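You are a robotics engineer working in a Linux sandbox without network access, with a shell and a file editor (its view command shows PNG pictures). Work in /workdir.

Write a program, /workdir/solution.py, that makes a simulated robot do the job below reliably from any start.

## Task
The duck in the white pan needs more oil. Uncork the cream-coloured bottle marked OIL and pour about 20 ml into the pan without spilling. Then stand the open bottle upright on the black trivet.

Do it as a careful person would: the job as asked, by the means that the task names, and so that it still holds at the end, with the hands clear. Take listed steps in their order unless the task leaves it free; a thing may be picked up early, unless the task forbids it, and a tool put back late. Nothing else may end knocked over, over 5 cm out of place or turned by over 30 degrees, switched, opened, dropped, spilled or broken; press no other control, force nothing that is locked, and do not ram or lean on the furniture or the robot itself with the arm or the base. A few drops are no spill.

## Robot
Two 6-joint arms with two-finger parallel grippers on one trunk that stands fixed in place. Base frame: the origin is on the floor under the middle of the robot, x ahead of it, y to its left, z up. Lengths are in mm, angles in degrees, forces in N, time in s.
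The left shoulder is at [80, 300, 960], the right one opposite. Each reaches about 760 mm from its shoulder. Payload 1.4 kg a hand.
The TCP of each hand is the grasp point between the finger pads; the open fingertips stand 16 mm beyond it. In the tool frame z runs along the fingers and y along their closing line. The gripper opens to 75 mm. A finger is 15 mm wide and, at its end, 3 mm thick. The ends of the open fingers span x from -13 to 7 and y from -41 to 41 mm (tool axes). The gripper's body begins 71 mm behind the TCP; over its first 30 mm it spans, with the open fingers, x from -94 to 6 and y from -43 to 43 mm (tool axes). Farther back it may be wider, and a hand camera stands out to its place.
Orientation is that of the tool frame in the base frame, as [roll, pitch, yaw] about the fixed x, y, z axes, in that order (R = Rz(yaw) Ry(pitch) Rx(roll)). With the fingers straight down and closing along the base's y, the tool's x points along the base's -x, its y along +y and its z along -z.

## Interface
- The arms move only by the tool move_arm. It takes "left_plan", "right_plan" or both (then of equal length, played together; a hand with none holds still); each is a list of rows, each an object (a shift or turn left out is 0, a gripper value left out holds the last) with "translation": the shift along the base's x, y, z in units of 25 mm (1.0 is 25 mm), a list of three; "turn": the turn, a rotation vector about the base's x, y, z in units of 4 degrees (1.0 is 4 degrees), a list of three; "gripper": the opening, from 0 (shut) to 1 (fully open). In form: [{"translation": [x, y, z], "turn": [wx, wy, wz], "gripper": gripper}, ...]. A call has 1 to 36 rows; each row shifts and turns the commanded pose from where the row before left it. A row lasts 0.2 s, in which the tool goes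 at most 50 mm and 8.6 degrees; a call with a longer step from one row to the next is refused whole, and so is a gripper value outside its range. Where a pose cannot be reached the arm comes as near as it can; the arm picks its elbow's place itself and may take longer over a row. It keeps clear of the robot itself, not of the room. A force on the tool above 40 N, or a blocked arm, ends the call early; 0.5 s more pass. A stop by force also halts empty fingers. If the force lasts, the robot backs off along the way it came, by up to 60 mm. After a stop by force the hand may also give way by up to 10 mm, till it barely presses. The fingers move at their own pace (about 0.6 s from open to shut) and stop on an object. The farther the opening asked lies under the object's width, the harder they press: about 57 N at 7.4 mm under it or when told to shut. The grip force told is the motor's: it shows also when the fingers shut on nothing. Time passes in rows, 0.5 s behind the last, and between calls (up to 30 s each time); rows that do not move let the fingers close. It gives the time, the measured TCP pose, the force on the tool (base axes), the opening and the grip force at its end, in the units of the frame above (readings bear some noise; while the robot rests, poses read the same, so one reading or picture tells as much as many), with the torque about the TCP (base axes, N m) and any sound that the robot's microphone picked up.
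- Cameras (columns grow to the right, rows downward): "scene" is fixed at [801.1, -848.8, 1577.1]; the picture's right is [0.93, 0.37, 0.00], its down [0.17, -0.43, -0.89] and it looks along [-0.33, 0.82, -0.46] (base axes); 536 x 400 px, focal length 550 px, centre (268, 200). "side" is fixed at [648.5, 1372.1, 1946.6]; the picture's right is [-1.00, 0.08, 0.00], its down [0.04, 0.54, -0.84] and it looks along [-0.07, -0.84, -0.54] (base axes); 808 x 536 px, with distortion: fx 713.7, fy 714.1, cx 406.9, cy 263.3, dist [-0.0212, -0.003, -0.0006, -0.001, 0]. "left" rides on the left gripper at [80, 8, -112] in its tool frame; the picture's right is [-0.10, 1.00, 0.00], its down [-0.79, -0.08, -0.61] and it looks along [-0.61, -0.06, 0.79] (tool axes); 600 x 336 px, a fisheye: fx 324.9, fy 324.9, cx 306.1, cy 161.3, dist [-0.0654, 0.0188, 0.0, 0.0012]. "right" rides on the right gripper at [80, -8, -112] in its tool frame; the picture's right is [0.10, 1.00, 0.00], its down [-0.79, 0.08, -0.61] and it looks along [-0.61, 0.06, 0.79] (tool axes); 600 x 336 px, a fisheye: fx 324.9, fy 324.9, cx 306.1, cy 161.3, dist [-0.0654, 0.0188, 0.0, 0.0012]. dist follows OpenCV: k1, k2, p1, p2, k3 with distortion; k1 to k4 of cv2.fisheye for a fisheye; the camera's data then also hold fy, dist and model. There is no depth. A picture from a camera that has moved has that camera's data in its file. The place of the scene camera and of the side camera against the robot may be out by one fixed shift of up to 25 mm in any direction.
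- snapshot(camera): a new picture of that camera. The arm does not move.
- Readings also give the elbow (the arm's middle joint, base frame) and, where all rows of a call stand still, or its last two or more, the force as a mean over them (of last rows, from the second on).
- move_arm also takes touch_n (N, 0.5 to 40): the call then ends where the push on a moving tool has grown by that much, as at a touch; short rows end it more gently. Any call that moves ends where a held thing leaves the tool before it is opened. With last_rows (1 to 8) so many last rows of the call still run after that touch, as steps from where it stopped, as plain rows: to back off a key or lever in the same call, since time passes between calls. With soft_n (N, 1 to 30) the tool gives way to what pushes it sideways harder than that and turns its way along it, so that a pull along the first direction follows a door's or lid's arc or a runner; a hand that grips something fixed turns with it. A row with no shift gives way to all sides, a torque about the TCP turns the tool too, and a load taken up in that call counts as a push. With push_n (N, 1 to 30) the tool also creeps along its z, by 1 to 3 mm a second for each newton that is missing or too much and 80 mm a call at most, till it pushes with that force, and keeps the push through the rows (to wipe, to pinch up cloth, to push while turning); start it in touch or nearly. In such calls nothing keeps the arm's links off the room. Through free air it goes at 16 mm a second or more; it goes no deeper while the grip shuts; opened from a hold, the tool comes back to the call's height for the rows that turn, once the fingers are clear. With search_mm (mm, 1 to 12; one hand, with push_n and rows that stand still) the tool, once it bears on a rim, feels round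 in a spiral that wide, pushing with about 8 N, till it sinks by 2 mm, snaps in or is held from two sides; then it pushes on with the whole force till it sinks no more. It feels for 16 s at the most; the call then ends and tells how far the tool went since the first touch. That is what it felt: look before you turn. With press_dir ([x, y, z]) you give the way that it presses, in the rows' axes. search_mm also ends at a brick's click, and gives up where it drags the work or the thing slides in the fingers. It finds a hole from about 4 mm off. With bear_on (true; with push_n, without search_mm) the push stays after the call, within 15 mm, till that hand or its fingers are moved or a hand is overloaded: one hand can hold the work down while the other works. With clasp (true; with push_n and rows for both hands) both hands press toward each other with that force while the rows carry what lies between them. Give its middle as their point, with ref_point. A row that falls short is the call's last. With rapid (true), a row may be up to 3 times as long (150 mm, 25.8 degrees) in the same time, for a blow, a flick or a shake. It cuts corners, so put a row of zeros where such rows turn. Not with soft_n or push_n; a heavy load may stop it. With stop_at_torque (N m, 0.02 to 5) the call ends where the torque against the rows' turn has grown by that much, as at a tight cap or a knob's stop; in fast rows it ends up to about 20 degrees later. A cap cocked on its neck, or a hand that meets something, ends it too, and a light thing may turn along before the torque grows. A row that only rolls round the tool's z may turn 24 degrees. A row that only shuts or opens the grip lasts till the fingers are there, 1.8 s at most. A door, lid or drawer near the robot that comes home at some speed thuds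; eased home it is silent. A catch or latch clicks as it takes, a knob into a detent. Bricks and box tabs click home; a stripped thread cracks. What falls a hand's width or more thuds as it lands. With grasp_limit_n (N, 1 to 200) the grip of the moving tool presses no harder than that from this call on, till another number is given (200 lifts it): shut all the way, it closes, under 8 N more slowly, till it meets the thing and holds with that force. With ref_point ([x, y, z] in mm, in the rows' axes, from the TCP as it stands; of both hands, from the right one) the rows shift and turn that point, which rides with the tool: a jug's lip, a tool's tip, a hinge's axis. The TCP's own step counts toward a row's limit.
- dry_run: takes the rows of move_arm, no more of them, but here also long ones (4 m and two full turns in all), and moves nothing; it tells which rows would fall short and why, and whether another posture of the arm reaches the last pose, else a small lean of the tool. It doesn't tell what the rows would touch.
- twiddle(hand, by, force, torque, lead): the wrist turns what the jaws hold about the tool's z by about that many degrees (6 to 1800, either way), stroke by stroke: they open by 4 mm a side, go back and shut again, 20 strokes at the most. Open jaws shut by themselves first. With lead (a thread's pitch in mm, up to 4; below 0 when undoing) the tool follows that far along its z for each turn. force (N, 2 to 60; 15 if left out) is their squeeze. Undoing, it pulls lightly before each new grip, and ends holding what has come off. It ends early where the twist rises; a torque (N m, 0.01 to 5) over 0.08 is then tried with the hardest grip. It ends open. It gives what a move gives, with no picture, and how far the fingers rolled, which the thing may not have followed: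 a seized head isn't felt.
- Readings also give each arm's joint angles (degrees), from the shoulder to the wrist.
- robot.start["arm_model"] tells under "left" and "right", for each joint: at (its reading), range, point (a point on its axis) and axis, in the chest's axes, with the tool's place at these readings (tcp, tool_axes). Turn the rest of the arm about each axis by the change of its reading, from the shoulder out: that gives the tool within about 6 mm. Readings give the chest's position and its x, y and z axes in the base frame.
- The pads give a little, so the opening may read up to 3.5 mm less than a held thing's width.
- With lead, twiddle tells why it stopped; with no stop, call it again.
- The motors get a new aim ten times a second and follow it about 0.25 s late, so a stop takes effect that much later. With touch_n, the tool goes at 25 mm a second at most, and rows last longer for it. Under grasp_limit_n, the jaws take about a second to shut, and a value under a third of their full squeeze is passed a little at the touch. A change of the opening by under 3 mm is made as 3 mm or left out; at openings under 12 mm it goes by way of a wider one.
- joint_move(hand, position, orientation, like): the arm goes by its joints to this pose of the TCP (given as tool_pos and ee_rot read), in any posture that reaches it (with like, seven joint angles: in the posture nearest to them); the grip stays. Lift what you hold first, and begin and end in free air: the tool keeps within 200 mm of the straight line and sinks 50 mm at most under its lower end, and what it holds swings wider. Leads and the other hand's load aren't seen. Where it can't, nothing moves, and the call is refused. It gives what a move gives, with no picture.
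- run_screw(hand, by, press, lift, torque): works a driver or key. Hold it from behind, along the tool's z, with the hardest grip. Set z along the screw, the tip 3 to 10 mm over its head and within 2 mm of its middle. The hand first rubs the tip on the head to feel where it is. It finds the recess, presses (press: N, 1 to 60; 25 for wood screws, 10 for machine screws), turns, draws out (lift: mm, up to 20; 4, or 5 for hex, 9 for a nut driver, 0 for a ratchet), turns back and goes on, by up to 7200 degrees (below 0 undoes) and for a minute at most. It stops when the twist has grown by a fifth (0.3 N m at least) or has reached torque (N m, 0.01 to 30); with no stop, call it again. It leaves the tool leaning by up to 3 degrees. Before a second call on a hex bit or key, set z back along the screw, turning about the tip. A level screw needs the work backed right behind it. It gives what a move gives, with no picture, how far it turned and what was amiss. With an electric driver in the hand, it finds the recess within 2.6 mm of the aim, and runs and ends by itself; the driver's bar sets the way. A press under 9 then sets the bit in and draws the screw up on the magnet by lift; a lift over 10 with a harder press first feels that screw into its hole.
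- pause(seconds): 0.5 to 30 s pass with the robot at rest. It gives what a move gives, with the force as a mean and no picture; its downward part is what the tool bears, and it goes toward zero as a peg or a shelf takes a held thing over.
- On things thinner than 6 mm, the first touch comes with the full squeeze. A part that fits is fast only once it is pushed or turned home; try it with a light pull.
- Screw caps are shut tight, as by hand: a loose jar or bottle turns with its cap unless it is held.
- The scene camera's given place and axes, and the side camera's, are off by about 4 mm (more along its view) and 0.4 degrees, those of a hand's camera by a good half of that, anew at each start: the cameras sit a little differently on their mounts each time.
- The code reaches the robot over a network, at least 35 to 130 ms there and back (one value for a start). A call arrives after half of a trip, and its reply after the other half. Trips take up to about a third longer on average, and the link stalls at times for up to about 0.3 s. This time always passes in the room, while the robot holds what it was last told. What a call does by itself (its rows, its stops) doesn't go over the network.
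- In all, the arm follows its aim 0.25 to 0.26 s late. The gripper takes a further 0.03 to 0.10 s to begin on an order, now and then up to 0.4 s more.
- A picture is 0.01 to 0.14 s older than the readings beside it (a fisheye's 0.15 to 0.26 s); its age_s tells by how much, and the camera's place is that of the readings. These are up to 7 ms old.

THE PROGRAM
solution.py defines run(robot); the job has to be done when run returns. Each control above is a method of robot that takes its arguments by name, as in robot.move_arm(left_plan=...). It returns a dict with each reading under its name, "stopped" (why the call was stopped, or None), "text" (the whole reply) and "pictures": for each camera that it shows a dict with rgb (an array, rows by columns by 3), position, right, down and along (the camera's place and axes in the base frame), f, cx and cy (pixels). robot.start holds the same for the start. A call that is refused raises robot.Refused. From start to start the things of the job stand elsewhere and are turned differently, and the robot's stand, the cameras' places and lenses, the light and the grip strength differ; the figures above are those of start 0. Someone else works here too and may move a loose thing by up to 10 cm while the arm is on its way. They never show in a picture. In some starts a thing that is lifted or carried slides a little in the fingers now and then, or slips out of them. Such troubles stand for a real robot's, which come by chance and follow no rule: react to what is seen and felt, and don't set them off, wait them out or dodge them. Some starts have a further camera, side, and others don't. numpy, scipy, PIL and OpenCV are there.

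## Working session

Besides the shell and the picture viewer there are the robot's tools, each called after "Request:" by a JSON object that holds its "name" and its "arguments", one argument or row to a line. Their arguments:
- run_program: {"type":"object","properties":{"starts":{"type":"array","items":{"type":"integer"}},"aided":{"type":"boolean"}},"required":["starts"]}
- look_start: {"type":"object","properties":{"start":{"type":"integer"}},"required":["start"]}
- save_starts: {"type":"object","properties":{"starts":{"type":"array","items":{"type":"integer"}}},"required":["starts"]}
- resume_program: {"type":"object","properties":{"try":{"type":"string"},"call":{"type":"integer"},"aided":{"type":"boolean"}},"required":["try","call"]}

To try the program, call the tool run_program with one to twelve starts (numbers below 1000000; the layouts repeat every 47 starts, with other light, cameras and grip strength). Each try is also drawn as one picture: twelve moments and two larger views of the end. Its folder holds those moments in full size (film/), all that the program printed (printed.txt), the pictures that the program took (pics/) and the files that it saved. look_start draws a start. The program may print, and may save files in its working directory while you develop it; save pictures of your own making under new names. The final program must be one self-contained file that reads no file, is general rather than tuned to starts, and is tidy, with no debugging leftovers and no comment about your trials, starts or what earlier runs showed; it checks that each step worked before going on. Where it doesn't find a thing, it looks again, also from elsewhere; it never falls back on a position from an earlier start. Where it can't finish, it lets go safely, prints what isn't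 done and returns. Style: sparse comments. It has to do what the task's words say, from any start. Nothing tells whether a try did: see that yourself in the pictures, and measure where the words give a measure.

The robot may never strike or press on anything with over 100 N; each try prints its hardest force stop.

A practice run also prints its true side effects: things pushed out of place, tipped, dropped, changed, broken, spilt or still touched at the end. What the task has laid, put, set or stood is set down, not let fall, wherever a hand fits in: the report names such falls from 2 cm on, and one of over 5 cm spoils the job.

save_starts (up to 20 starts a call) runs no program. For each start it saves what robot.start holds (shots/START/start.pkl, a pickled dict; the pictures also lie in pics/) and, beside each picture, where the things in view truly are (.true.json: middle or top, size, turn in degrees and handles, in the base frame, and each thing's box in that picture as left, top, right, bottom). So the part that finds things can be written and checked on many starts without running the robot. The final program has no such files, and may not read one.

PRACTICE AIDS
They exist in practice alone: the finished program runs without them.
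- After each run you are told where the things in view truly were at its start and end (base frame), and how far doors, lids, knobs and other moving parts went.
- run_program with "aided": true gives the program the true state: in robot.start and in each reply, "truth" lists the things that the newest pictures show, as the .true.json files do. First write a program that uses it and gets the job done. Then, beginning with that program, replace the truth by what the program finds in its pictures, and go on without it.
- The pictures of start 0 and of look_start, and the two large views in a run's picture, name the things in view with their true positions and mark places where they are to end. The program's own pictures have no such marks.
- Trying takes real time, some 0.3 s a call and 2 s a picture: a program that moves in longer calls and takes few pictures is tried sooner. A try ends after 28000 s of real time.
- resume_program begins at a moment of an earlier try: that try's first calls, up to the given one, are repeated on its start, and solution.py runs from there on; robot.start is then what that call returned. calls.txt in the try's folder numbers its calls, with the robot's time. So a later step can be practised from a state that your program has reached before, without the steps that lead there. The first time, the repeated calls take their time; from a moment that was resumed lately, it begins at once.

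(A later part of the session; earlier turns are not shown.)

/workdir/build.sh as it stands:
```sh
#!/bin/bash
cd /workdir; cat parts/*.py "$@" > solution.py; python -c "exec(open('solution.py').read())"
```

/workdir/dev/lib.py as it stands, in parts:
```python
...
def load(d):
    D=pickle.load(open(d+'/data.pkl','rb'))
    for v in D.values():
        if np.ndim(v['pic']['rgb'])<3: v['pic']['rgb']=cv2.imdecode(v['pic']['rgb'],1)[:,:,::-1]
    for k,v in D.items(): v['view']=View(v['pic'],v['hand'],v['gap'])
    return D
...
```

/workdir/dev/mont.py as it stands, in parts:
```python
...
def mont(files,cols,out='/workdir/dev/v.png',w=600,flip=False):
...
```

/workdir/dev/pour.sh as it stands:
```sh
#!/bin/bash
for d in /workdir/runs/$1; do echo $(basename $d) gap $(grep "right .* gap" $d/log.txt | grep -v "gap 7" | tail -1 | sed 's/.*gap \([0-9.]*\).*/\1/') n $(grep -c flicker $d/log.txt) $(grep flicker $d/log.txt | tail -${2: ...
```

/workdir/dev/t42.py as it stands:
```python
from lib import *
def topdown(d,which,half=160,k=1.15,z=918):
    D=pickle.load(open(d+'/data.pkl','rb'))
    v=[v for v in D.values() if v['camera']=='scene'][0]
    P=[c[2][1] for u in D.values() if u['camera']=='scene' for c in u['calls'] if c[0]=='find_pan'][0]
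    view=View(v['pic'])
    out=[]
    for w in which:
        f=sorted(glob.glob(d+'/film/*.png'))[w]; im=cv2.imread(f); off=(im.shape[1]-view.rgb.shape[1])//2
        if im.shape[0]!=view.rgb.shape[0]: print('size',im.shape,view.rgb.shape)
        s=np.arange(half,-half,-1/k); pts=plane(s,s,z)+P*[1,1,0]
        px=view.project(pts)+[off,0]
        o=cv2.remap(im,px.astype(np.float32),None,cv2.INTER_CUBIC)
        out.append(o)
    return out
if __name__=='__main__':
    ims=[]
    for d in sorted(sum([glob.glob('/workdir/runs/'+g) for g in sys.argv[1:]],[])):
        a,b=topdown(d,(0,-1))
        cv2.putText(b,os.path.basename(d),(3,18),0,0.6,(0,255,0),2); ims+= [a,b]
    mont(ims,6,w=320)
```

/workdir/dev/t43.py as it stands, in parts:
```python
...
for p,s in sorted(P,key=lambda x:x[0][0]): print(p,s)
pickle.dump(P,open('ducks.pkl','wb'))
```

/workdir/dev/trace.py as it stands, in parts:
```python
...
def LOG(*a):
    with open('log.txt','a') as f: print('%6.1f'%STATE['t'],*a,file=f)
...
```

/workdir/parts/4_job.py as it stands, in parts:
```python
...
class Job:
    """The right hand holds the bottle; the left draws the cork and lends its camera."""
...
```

```bash
cd /workdir; for r in 034 036 041 042 046 048; do d=$(ls -d runs/${r}_* | head -1); grep -h "^DOSE\|^POUR\|^FIRST" $d/solution.py | tr '\n' ' '; echo; dev/pour.sh "${r}_*" 7 | cut -c1-260; done
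```

```text
FIRST_TILT = 76.0  # no oil comes yet DOSE_TILT, DOSE_TIME = 0.065, 7.0 
034_start15 gap 21.4 n 24 124@84.3[3,2,2,1]85 129@84.5[3,1,5,2]85 134@85.0[4,2,9,8]86 139@85.0[2,17,5,3]86 144@85.9[6,16,7,5]87 149@86.4[17,12,12,12]87 154@88.8[28,41,32,7]90
034_start7 gap 42.8 n 25 109@87.9[0,0,1,0]84 114@88.4[0,0,1,0]85 119@89.0[1,1,0,0]85 124@89.5[1,0,0,0]86 129@90.1[0,0,0,1]86 134@90.6[4,17,10,60]87 139@93.4[13,38,39,22]90
FIRST_TILT = 76.0  # no oil comes yet DOSE_TILT, DOSE_TIME = 0.07, 7.0 
036_start10 gap 42.6 n 31 165@78.9[1,1,2,2]77 170@79.4[2,2,2,2]78 175@79.9[2,2,2,2]78 180@80.1[1,2,1,1]78 185@80.5[1,2,2,2]78 190@81.1[2,2,2,2]79 195@81.4[1,1,1,1]79
036_start15 gap 48.5 n 32 145@85.6[2,2,2,1]85 150@86.3[7,11,4,3]86 155@86.4[5,8,2,2]86 160@87.0[5,4,8,7]87 165@87.6[16,19,3,3]87 170@88.1[22,21,9,27]88 175@90.2[24,20,20,17]90
036_start18 gap 48.4 n 32 146@85.5[1,1,1,0]84 151@86.1[0,0,1,2]85 156@86.4[1,0,0,0]85 161@87.0[0,1,0,1]86 166@87.0[0,1,1,1]86 171@87.6[13,13,3,5]86 176@90.9[20,30,16,23]89
036_start21 gap 42.6 n 36 163@87.6[2,1,2,2]85 168@88.0[1,1,1,1]85 173@88.4[1,2,1,1]86 178@89.2[2,1,1,2]86 183@89.5[1,1,1,1]87 188@90.1[4,4,46,29]87 193@92.8[24,14,28,24]90
FIRST_TILT = 76.0  # no oil comes yet DOSE_TILT, DOSE_TIME = 0.07, 7.0 
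041_start10 gap 42.6 n 47 230@92.5[4,2,6,7]89 235@92.9[14,6,6,9]89 240@93.1[8,7,8,12]90 245@93.9[16,8,3,2]90 250@94.0[4,11,11,6]90 255@94.8[9,15,15,6]91 260@96.2[22,23,15,7]92
041_start15 gap 42.7 n 33 160@84.0[3,3,2,1]84 165@84.8[6,3,2,2]85 170@85.1[2,4,3,2]85 175@85.7[3,3,1,2]86 180@85.9[1,2,2,3]86 185@86.5[53,28,3,16]87 190@89.4[12,10,11,14]89
041_start19 gap 48.6 n 45 219@93.1[16,0,1,2]91 224@93.6[0,1,0,1]92 229@94.1[18,12,7,7]92 234@97.4[4,4,4,8]95 239@97.6[5,1,2,7]95 244@98.5[54,44,60,42]96 249@99.4[48,78,90,44]97
041_start20 gap 48.5 n 34 177@88.5[1,2,2,2]86 182@89.1[1,1,2,1]87 187@89.6[7,2,2,1]88 192@90.3[1,1,2,1]88 197@90.4[5,6,6,1]88 202@91.0[12,57,38,15]89 207@93.5[14,30,12,19]91
FIRST_TILT = 76.0  # no oil comes yet DOSE_TILT, DOSE_TIME = 0.07, 7.0 
042_start10 gap 42.6 n 35 160@88.7[8,2,4,3]86 165@89.5[3,3,3,6]87 170@89.9[4,3,3,3]87 175@90.2[8,16,11,12]88 180@90.2[26,25,6,31]88 185@93.0[43,35,35,33]90 190@93.0[31,40,30,32]90
042_start19 gap 48.2 n 31 149@84.5[2,2,2,2]83 154@84.8[10,3,2,1]84 159@85.3[1,1,1,1]84 164@85.8[2,2,1,2]85 169@86.4[13,17,56,27]85 174@89.9[36,57,52,27]89 179@89.9[68,38,27,37]89
042_start20 gap 48.3 n 31 140@89.3[3,3,3,3]87 145@90.0[3,3,3,3]87 150@90.4[3,3,3,3]88 155@90.9[3,3,4,3]88 160@91.4[19,19,14,16]89 165@95.1[18,17,20,20]92 170@95.1[40,35,28,27]92
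042_start22 gap 42.7 n 33 150@82.2[2,3,3,2]84 155@82.4[2,2,2,2]84 160@83.1[9,4,14,11]85 165@83.1[2,2,2,2]85 170@83.6[15,15,28,12]85 175@86.0[56,58,57,32]87 180@86.0[29,44,19,38]87
FIRST_TILT = 76.0  # no oil comes yet DOSE_TILT, DOSE_TIME = 0.07, 7.0 
046_start10 gap 42.6 n 37 175@89.7[6,11,9,8]88 180@90.3[6,5,4,10]88 185@90.8[3,5,5,7]88 190@91.3[9,9,10,13]89 195@91.3[19,12,16,7]89 200@94.0[16,12,14,21]92 205@94.0[16,20,9,12]92
046_start20 gap 48.3 n 32 147@89.6[3,3,3,3]88 152@90.0[5,2,3,3]88 157@90.4[16,4,3,3]88 162@90.4[4,3,3,4]88 167@90.8[19,26,29,29]89 172@94.0[35,31,47,51]92 177@94.0[81,28,25,33]92
046_start25 gap 42.6 n 44 217@89.0[11,13,4,4]87 222@89.5[12,13,5,9]87 227@89.5[13,9,9,9]87 232@90.0[7,10,26,26]88 237@90.0[11,15,12,13]88 242@92.2[17,31,26,25]90 247@92.2[30,31,28,23]90
046_start31 gap 48.6 n 43 201@88.6[3,3,3,2]87 206@89.1[3,2,2,2]88 211@89.4[3,3,3,3]88 216@90.1[10,6,6,7]89 221@90.1[24,16,16,12]89 226@93.3[21,27,30,31]92 231@93.3[29,28,20,16]92
046_start4 gap 48.4 n 34 155@87.9[4,3,3,3]86 160@88.1[4,3,4,5]86 165@88.7[4,4,4,3]87 170@89.3[4,4,3,3]87 175@89.5[10,18,21,37]87 180@92.9[58,37,23,36]91 185@92.9[61,34,23,50]91
046_start8 gap 48.5 n 30 137@85.7[2,1,1,2]87 142@86.3[2,2,2,2]88 147@86.8[2,2,2,1]88 152@87.1[1,2,1,2]88 157@87.5[19,14,20,20]89 162@90.8[25,16,16,11]92 167@90.8[23,14,17,25]92
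FIRST_TILT = 76.0  # no oil comes yet DOSE_TILT, DOSE_TIME = 0.064, 7.0 
048_start33 gap 48.5 n 26 119@82.8[2,1,2,1] 124@83.3[4,4,2,2] 129@83.9[2,2,2,2] 134@84.4[22,1,2,3] 139@84.8[33,29,32,37] 144@87.4[73,53,27,49] 149@87.4[58,74,63,65]
048_start34 gap 48.6 n 32 147@83.4[2,2,2,2] 152@83.7[1,2,2,2] 157@84.4[3,3,3,2] 162@84.9[2,2,3,3] 167@85.3[11,17,18,5] 172@88.2[84,24,31,32] 177@88.2[29,29,19,25]
048_start35 gap 42.7 n 30 139@88.8[3,3,3,3] 144@89.4[4,3,3,3] 149@89.7[4,4,3,4] 154@90.2[11,8,7,14] 159@90.2[7,9,7,8] 164@92.8[8,43,19,27] 169@92.8[43,30,28,23]
048_start36 gap 42.6 n 38 178@85.8[2,1,1,1] 183@86.4[1,2,1,1] 188@86.6[1,1,1,3] 193@87.1[1,1,2,1] 198@87.8[27,17,17,18] 203@90.4[24,27,21,29] 208@90.4[23,14,16,23]
048_start37 gap 42.5 n 41 202@85.0[3,3,3,3] 207@85.4[11,8,11,4] 212@85.4[5,4,3,3] 217@85.7[8,5,10,11] 222@85.7[14,7,6,10] 227@88.1[22,19,18,15] 232@88.1[19,19,17,20]
048_start38 gap 42.8 n 33 151@85.0[2,3,2,2] 156@85.5[6,2,2,1] 161@85.8[3,2,5,3] 166@85.8[2,2,2,2] 171@86.5[1,34,34,2] 176@88.4[71,58,53,71] 181@88.4[23,23,62,65]
```

```bash
cd /workdir; for s in 35 37; do grep -v snapshot runs/048_start$s/calls.txt | grep -n "" | tail -40 | head -22 | cut -c1-220; echo; done
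```

```text
66:125 115.5 s move_arm
67:131 117.2 s move_arm
68:137 118.9 s move_arm
69:143 120.5 s move_arm
70:149 122.2 s move_arm
71:155 123.8 s move_arm
72:161 125.5 s move_arm
73:167 127.1 s move_arm
74:173 128.8 s move_arm
75:179 130.4 s move_arm
76:185 132.1 s move_arm
77:191 133.7 s move_arm
78:197 135.3 s move_arm
79:203 137.0 s move_arm
80:209 138.6 s move_arm
81:215 140.3 s move_arm
82:221 141.9 s move_arm
83:227 143.6 s move_arm
84:233 145.2 s move_arm
85:239 146.9 s move_arm
86:250 149.2 s move_arm
87:261 151.7 s pause

102:214 199.0 s move_arm
103:220 201.0 s move_arm
104:226 203.1 s move_arm
105:232 205.2 s move_arm
106:238 207.3 s move_arm
107:244 209.4 s move_arm
108:250 211.5 s move_arm
109:256 213.6 s move_arm
110:262 215.6 s move_arm
111:268 217.7 s move_arm
112:274 219.8 s move_arm
113:280 221.9 s move_arm
114:286 224.0 s move_arm
115:292 226.1 s move_arm
116:298 228.2 s move_arm
117:304 230.3 s move_arm
118:310 232.4 s move_arm
119:316 234.5 s move_arm
120:322 236.6 s move_arm
121:328 238.7 s move_arm
122:339 241.8 s move_arm
123:350 245.0 s move_arm
```

```bash
cd /workdir; cat > dev/exp1.py <<'E'
import numpy as np,pickle,time
from scipy.spatial.transform import Rotation
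def run(robot):
    r=robot.pause(seconds=0.5)
    R=Rotation.from_euler('xyz',r['right_ee_rot'],degrees=True).as_matrix()
    def roll(a,n=1):
        return robot.move_arm(right_plan=[{'turn':(-a/n/4*R[:,2]).tolist()}]*n+[{'translation':[0,0,0]}])
    log=[]
    def look(cam='right'):
        x=robot.snapshot(camera=cam)
        log.append((x.get('t'),cam,x['pictures'][cam],x.get('truth')))
        T=[t for t in x.get('truth') or [] if 'duck' in t['name'] and 'centre' in t]
        mv=[(t['centre'],t['yaw'],t['tilt']) for t in T if abs(t['yaw']+90)>1 or t['tilt']>4]
        with open('log.txt','a') as f: print(len(log),x.get('t'),len(T),mv[:5],file=f)
    look(); roll(2.6)
    for i in range(32): look(); time.sleep(0.1)
    roll(-20,5)
    for i in range(24): look(); time.sleep(0.1)
    r=robot.pause(seconds=0.5); print(r['t'])
    pickle.dump(log,open('exp.pkl','wb'))
E
cp dev/exp1.py solution.py; sed -n 247,251p runs/048_start35/calls.txt
```

```text
247 147.8 s snapshot
248 147.9 s snapshot
249 148.1 s snapshot
250 149.2 s move_arm
251 149.3 s snapshot
```

Request:
{"name": "resume_program", "arguments": {
  "try": "048_start35",
  "call": 249,
  "aided": true
}}

```text
start 35: the program ran to its end; ended at 162 s after 61 calls; force stops 0; side effects: oil tipped; oil is still touched; picture: runs/049_start35/film.png
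truly, at the start (base frame, mm): oil bottle middle [408.0, -40.0, 976.0], turned -123.0 degrees; shallow casserole pan middle [770.0, -60.0, 934.0], turned -90.0 degrees; trivet top [445.0, 139.0, 918.0], turned 101.0 degrees; trivet middle [445.0, 139.0, 909.0], turned 101.0 degrees; cork stopper middle [408.0, -40.0, 1055.0], turned -123.0 degrees; hob power key middle [624.0, 60.0, 905.0], slid to -0.0 (shut 0.0, open 2.0); top drawer unit drawer middle [640.0, 400.0, 777.0], slid to 0.0 (shut 0.0, open 635.0); slotted turner middle [758.0, 267.0, 916.0], turned -2.0 degrees; steel mixing bowl middle [715.0, 450.0, 950.0], turned -90.0 degrees; minus key middle [624.0, 15.0, 905.0], slid to -0.0 (shut 0.0, open 2.0)
truly, at the end (base frame, mm): oil bottle middle [761.0, -105.0, 1044.0], turned -152.0 degrees; shallow casserole pan middle [770.0, -60.0, 934.0], turned -90.0 degrees; trivet top [445.0, 139.0, 918.0], turned 101.0 degrees; duck piece middle [766.0, -93.0, 922.0], turned -89.0 degrees; duck piece middle [761.0, -120.0, 918.0], turned -90.0 degrees; duck piece middle [788.0, -105.0, 924.0], turned -90.0 degrees; duck piece middle [760.0, -149.0, 925.0], turned -90.0 degrees; duck piece middle [704.0, -120.0, 920.0], turned -90.0 degrees; duck piece middle [806.0, -118.0, 923.0], turned -90.0 degrees; duck piece middle [709.0, -73.0, 918.0], turned -90.0 degrees; duck piece middle [728.0, -144.0, 922.0], turned -90.0 degrees; duck piece middle [690.0, -104.0, 923.0], turned -90.0 degrees; duck piece middle [704.0, -158.0, 924.0], turned -90.0 degrees; duck piece middle [792.0, -150.0, 919.0], turned -90.0 degrees; duck piece middle [729.0, -29.0, 921.0], turned -91.0 degrees; duck piece middle [720.0, -168.0, 921.0], turned -90.0 degrees
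truly, parts that move: hob power key slides from 0 (shut) to 2 (open) mm: -0 at the start, -0 to -0 on the way, -0 at the end; top drawer unit drawer slides from 0 (shut) to 635 (open) mm: 0 at the start, 0 to 0 on the way, 0 at the end; minus key slides from 0 (shut) to 2 (open) mm: -0 at the start, -0 to -0 on the way, -0 at the end; middle zone key slides from 0 (shut) to 2 (open) mm: -0 at the start, -0 to -0 on the way, -0 at the end; left zone key slides from 0 (shut) to 2 (open) mm: -0 at the start, -0 to -0 on the way, -0 at the end; right zone key slides from 0 (shut) to 2 (open) mm: -0 at the start, -0 to -0 on the way, -0 at the end; plus key slides from 0 (shut) to 2 (open) mm: -0 at the start, -0 to -0 on the way, -0 at the end
161.6
```

```bash
cd /workdir; cut -c1-200 runs/049_start35/log.txt | awk 'NR%3==0'; cd dev; cat > t44.py <<'E'
from lib import *
L=pickle.load(open('/workdir/runs/%s/exp.pkl'%sys.argv[1],'rb'))
ims=[]
for i in eval(sys.argv[2]):
    im=np.ascontiguousarray(np.asarray(L[i][2]['rgb'])[::-1,::-1,2::-1][:,:320]); im=np.clip(im*1.5,0,255).astype(np.uint8); cv2.putText(im,'%d'%i,(5,18),0,0.6,(0,255,0),2); ims.append(im)
mont(ims,4,w=480)
E
python t44.py 049_start35 '[0,3,6,9,12,16,20,26,32,33,44,56]'
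```

```text
3 None 13 []
6 None 13 []
9 None 13 []
12 None 13 []
15 None 13 []
18 None 13 []
21 None 13 []
24 None 13 []
27 None 13 []
30 None 13 [([778.0, -59.0, 919.0], -95.0, 4)]
33 None 13 [([773.0, -56.0, 921.0], -95.0, 4)]
36 None 13 [([781.0, -43.0, 918.0], -102.0, 0)]
39 None 13 [([781.0, -43.0, 918.0], -102.0, 0)]
42 None 13 [([781.0, -43.0, 918.0], -102.0, 0)]
45 None 13 [([781.0, -43.0, 918.0], -102.0, 0)]
48 None 13 [([781.0, -43.0, 918.0], -102.0, 0)]
51 None 13 [([781.0, -43.0, 918.0], -102.0, 0)]
54 None 13 [([781.0, -44.0, 920.0], -106.0, 12)]
57 None 13 []
```

View /workdir/dev/v.png

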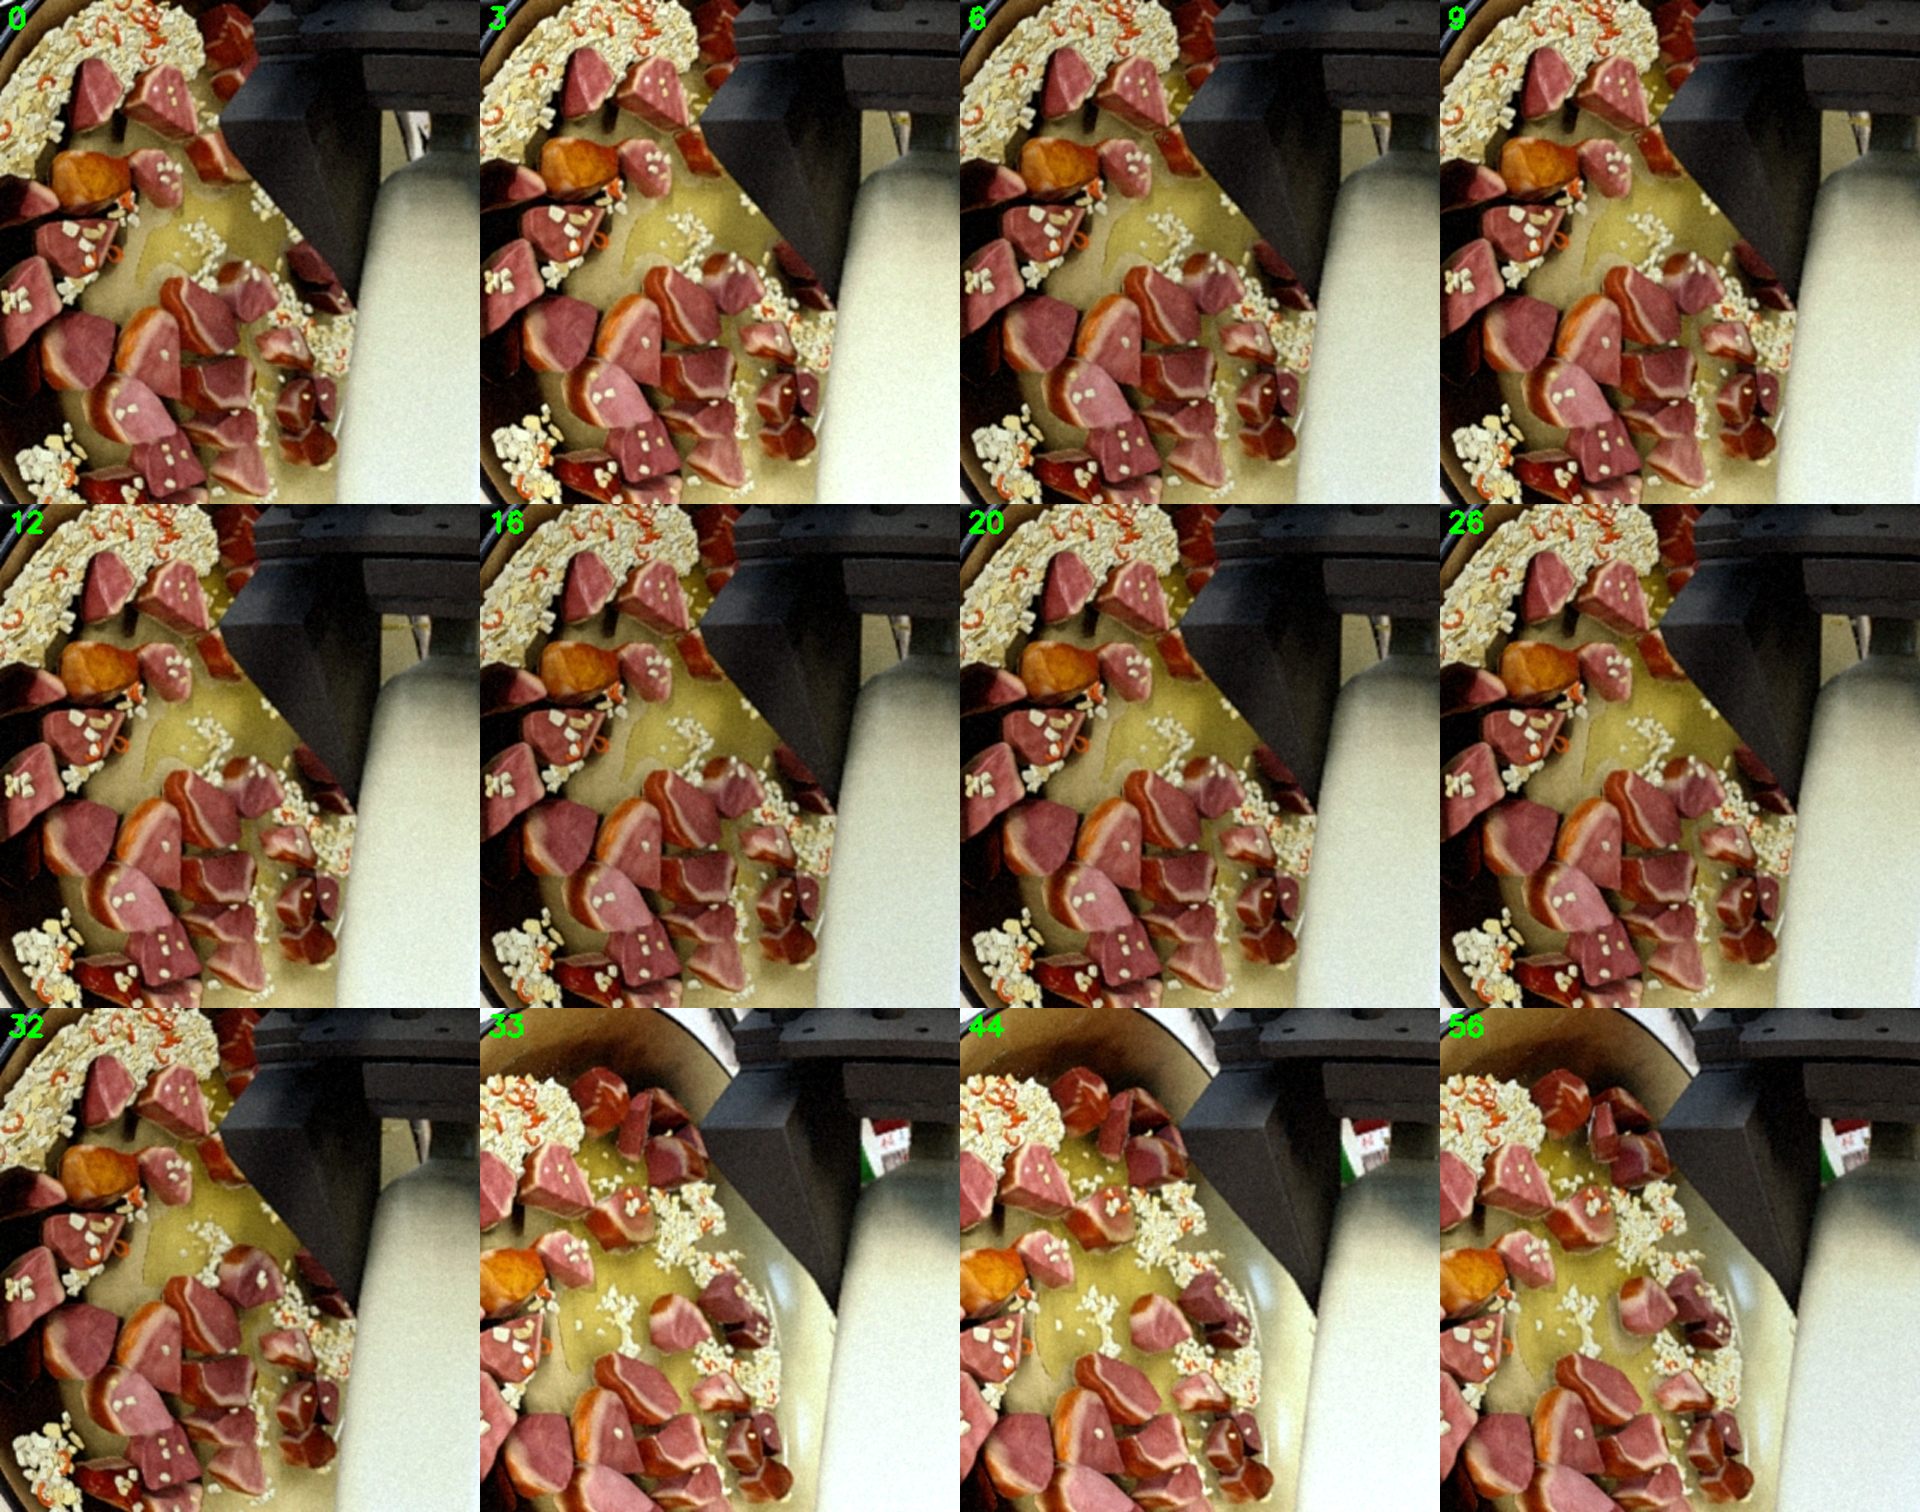

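```bash
cd /workdir/dev; cat > t45.py <<'E'
from lib import *
ims=[]
for run in sys.argv[1:]:
    D=load('/workdir/runs/'+run)
    K=[k for k,v in D.items() if 'first' in v]
    for k in [K[i] for i in (-21,-16,-15,-13,-11,-10,-6,-1)]:
        im=np.asarray(D[k]['pic']['rgb'])[::-1,::-1,2::-1][40:280,20:260].astype(float)
        im=np.clip(im*110/im.mean(),0,255).astype(np.uint8).copy(); cv2.putText(im,'%d'%k,(5,18),0,0.6,(0,255,0),2); ims.append(im)
mont(ims,4,w=480)
E
python t45.py 048_start36 048_start38
```

```text
(no output)
```

View /workdir/dev/v.png

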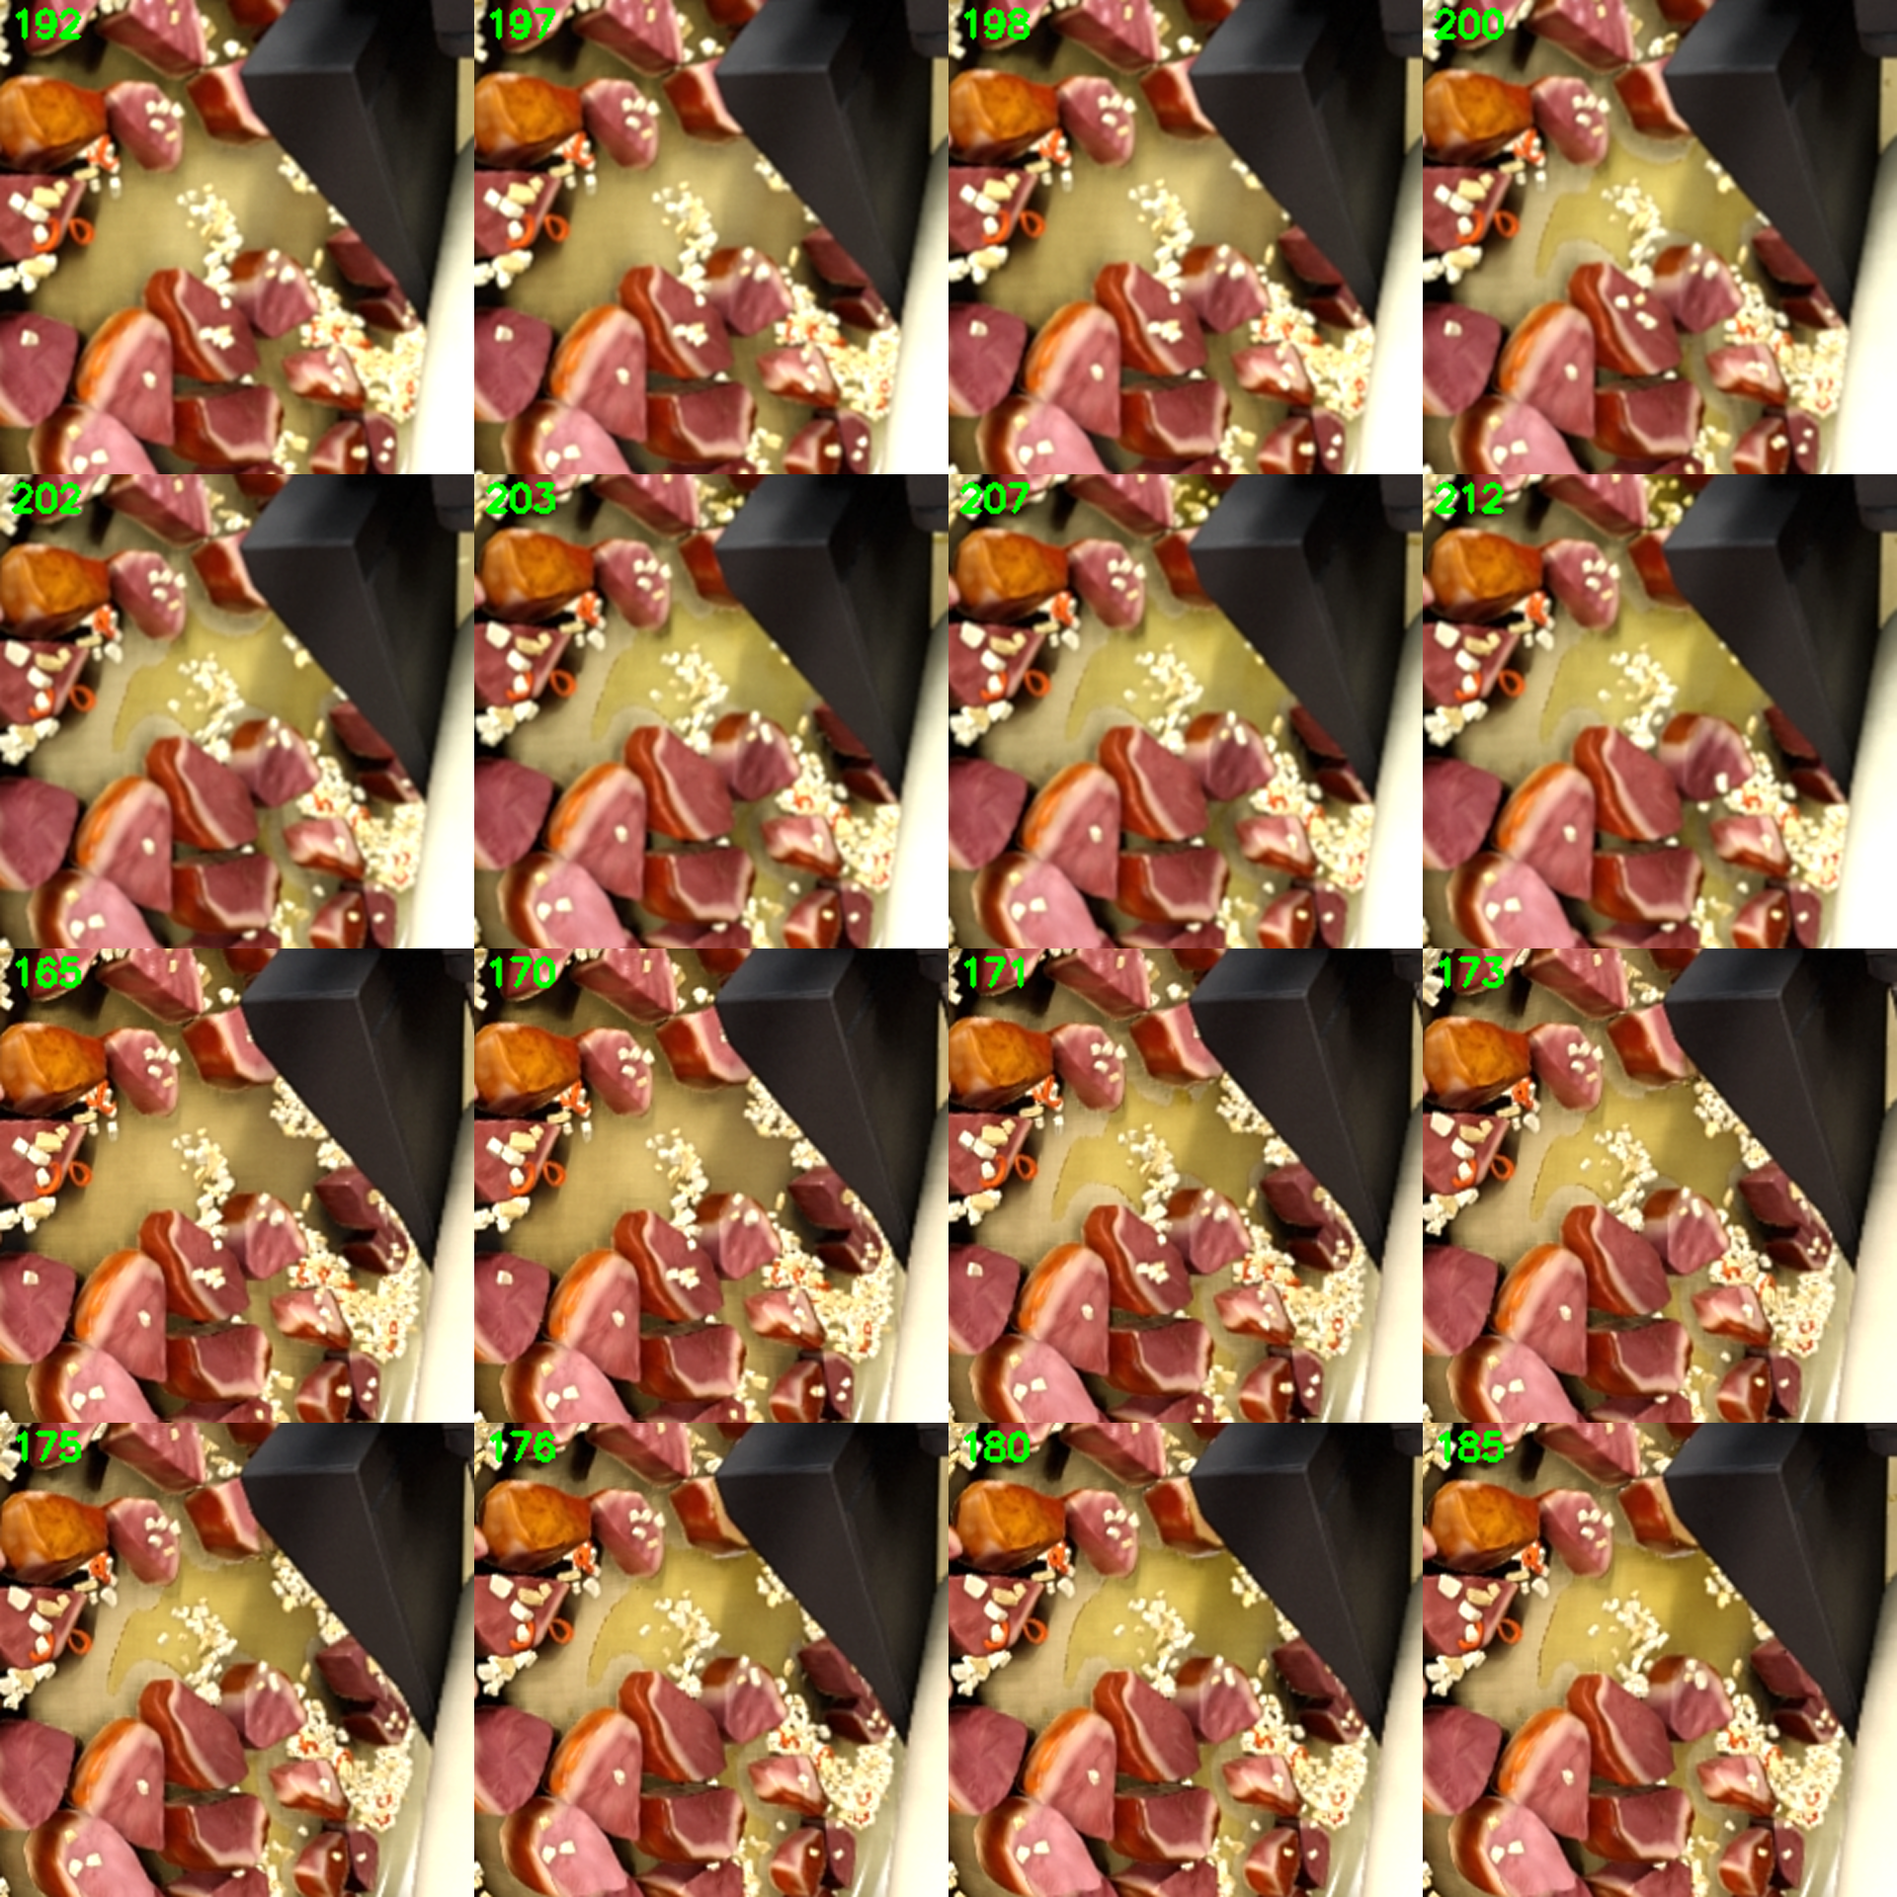

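```bash
cd /workdir/dev; cat > t46.py <<'E'
from t42 import *
P=pickle.load(open('ducks.pkl','rb'))
ims=[]
for run,w in (('036_start18',-1),('048_start38',-1)):
    k=2.9; im=topdown('/workdir/runs/'+run,(w,),k=k,z=915)[0]
    f=lambda x,y:(int((160-y)*k),int((160-x)*k))
    for g in range(-150,151,50):
        cv2.line(im,f(g,-160),f(g,160),(255,128,0),1); cv2.line(im,f(-160,g),f(160,g),(255,128,0),1)
        cv2.putText(im,'x%d'%g,f(g,158),0,0.6,(255,255,0),2); cv2.putText(im,'y%d'%g,f(152,g),0,0.6,(255,255,0),2)
    for p,s in P: cv2.circle(im,f(*p[:2]),4,(0,255,0),-1); cv2.putText(im,'%d'%(np.prod(s)/1000),f(*p[:2]),0,0.6,(255,255,255),2)
    cv2.circle(im,f(0,0),int(150*k),(0,0,255),1)
    ims.append(im)
mont(ims,2,w=928)
E
python t46.py; ls /workdir/shots | tr '\n' ' '
```

```text
0 1 10 11 12 13 14 15 16 17 18 19 2 20 21 22 23 24 25 26 27 28 29 3 30 31 32 33 34 35 36 37 38 39 4 5 6 7 8 9 
```

View /workdir/dev/v.png

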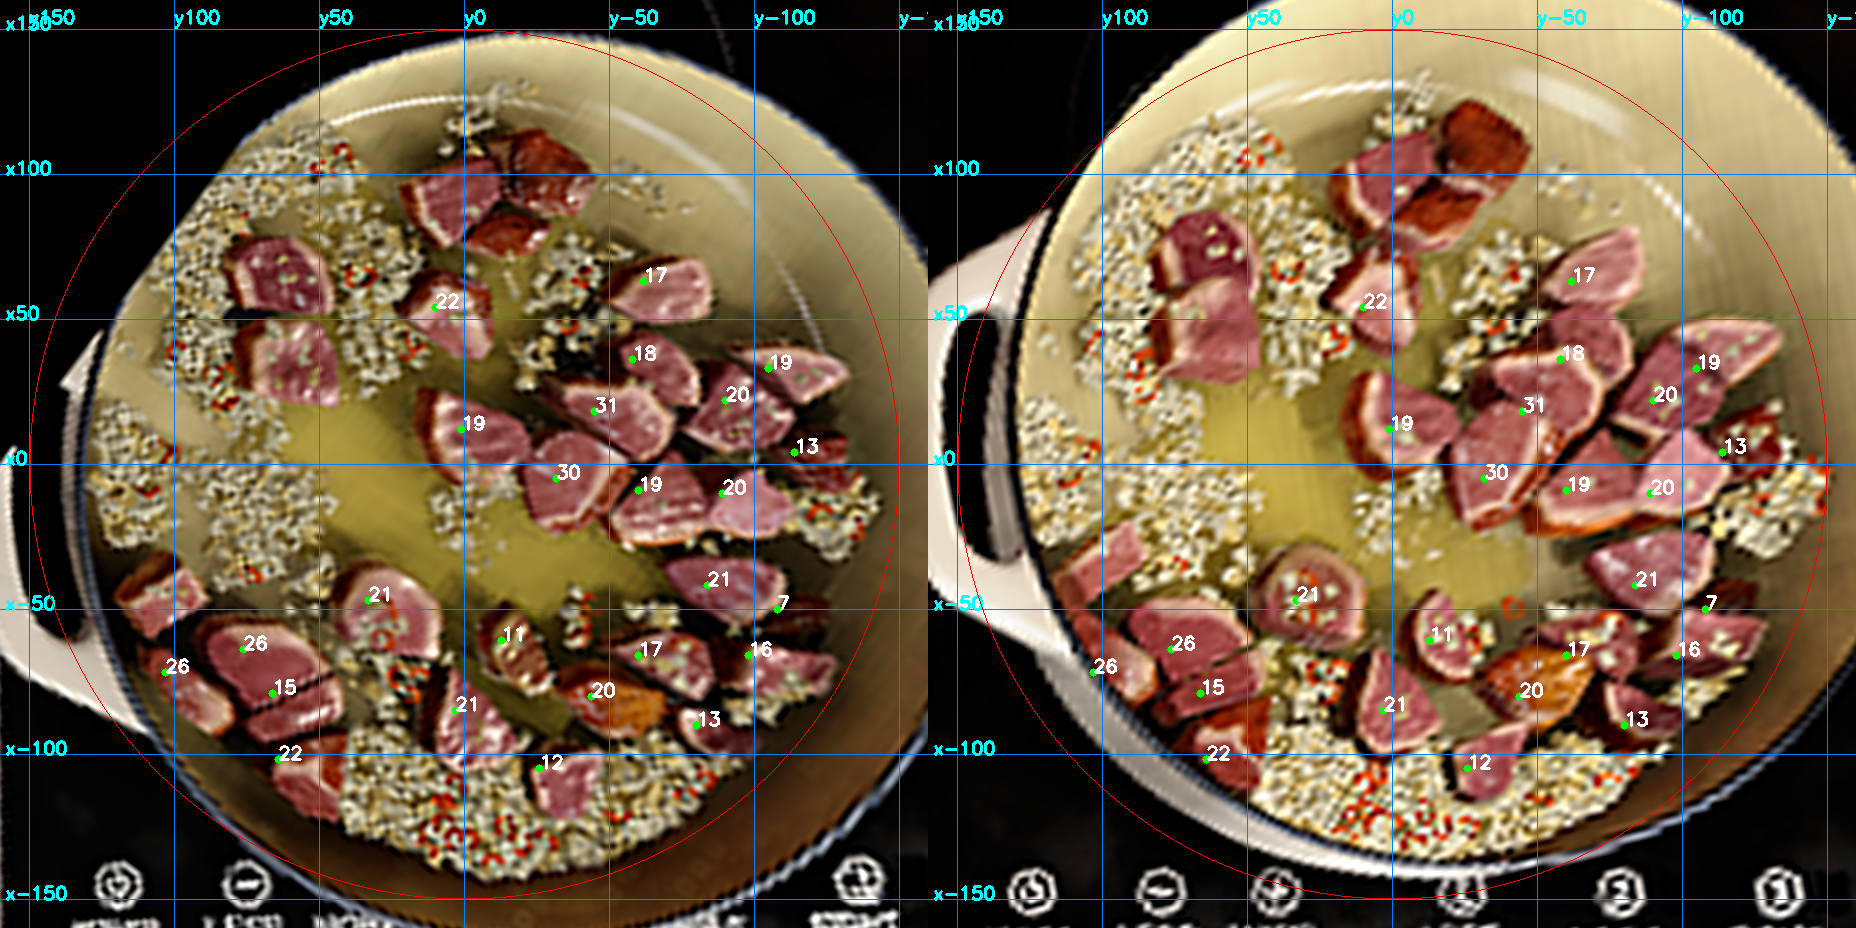

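```bash
cd /workdir/dev; cat > t47.py <<'E'
import json,glob,collections
G=collections.defaultdict(list)
for s in range(40):
    T=[t for f in glob.glob('/workdir/shots/%d/pics/*.true.json'%s)+glob.glob('/workdir/shots/%d/*.true.json'%s) for t in (lambda j:j if isinstance(j,list) else j.get('things',[]))(json.load(open(f)))]
    p=[tuple(t['centre'][:2]) for t in T if 'pan'in t['name'] and 'cass' in t['name']]
    G[p[0] if p else None].append(s)
for k,v in G.items(): print(k,v)
E
python t47.py; cat ../runs/046_start8/log.txt | grep -n "see measure_rim\|> dose" 
```

```text
(770.0, -60.0) [0, 2, 3, 5, 6, 10, 12, 16, 18, 26, 27, 34, 35, 36, 37, 38, 39]
(770.0, -110.0) [1, 21, 22, 23]
(770.0, 40.0) [4, 8]
(820.0, -210.0) [7, 9, 15, 31, 33]
(770.0, -160.0) [11, 13, 14, 17, 20, 24, 30, 32]
(770.0, -10.0) [19, 25, 28, 29]
161: 101.3   see measure_rim 20 right (0.585 [769.2  47.7 970.1]) true [751.0, -75.0, 1050.0] -17.0 74
170: 107.1 > dose
```

```bash
cd /workdir; cat > dev/exp2.py <<'E'

_fp=Job.find_pan
def _find_pan2(self):
    global BARE_SPOT
    _fp(self)
    BARE_SPOT=np.array([-12.0,88,37]) if self.pan[1]<-85 and self.pan[0]<795 else np.array([-92.0,22,37])
    LOG('spot',BARE_SPOT)
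Job.find_pan=_find_pan2
E
./build.sh dev/trace.py dev/exp2.py
```

```text
(no output)
```

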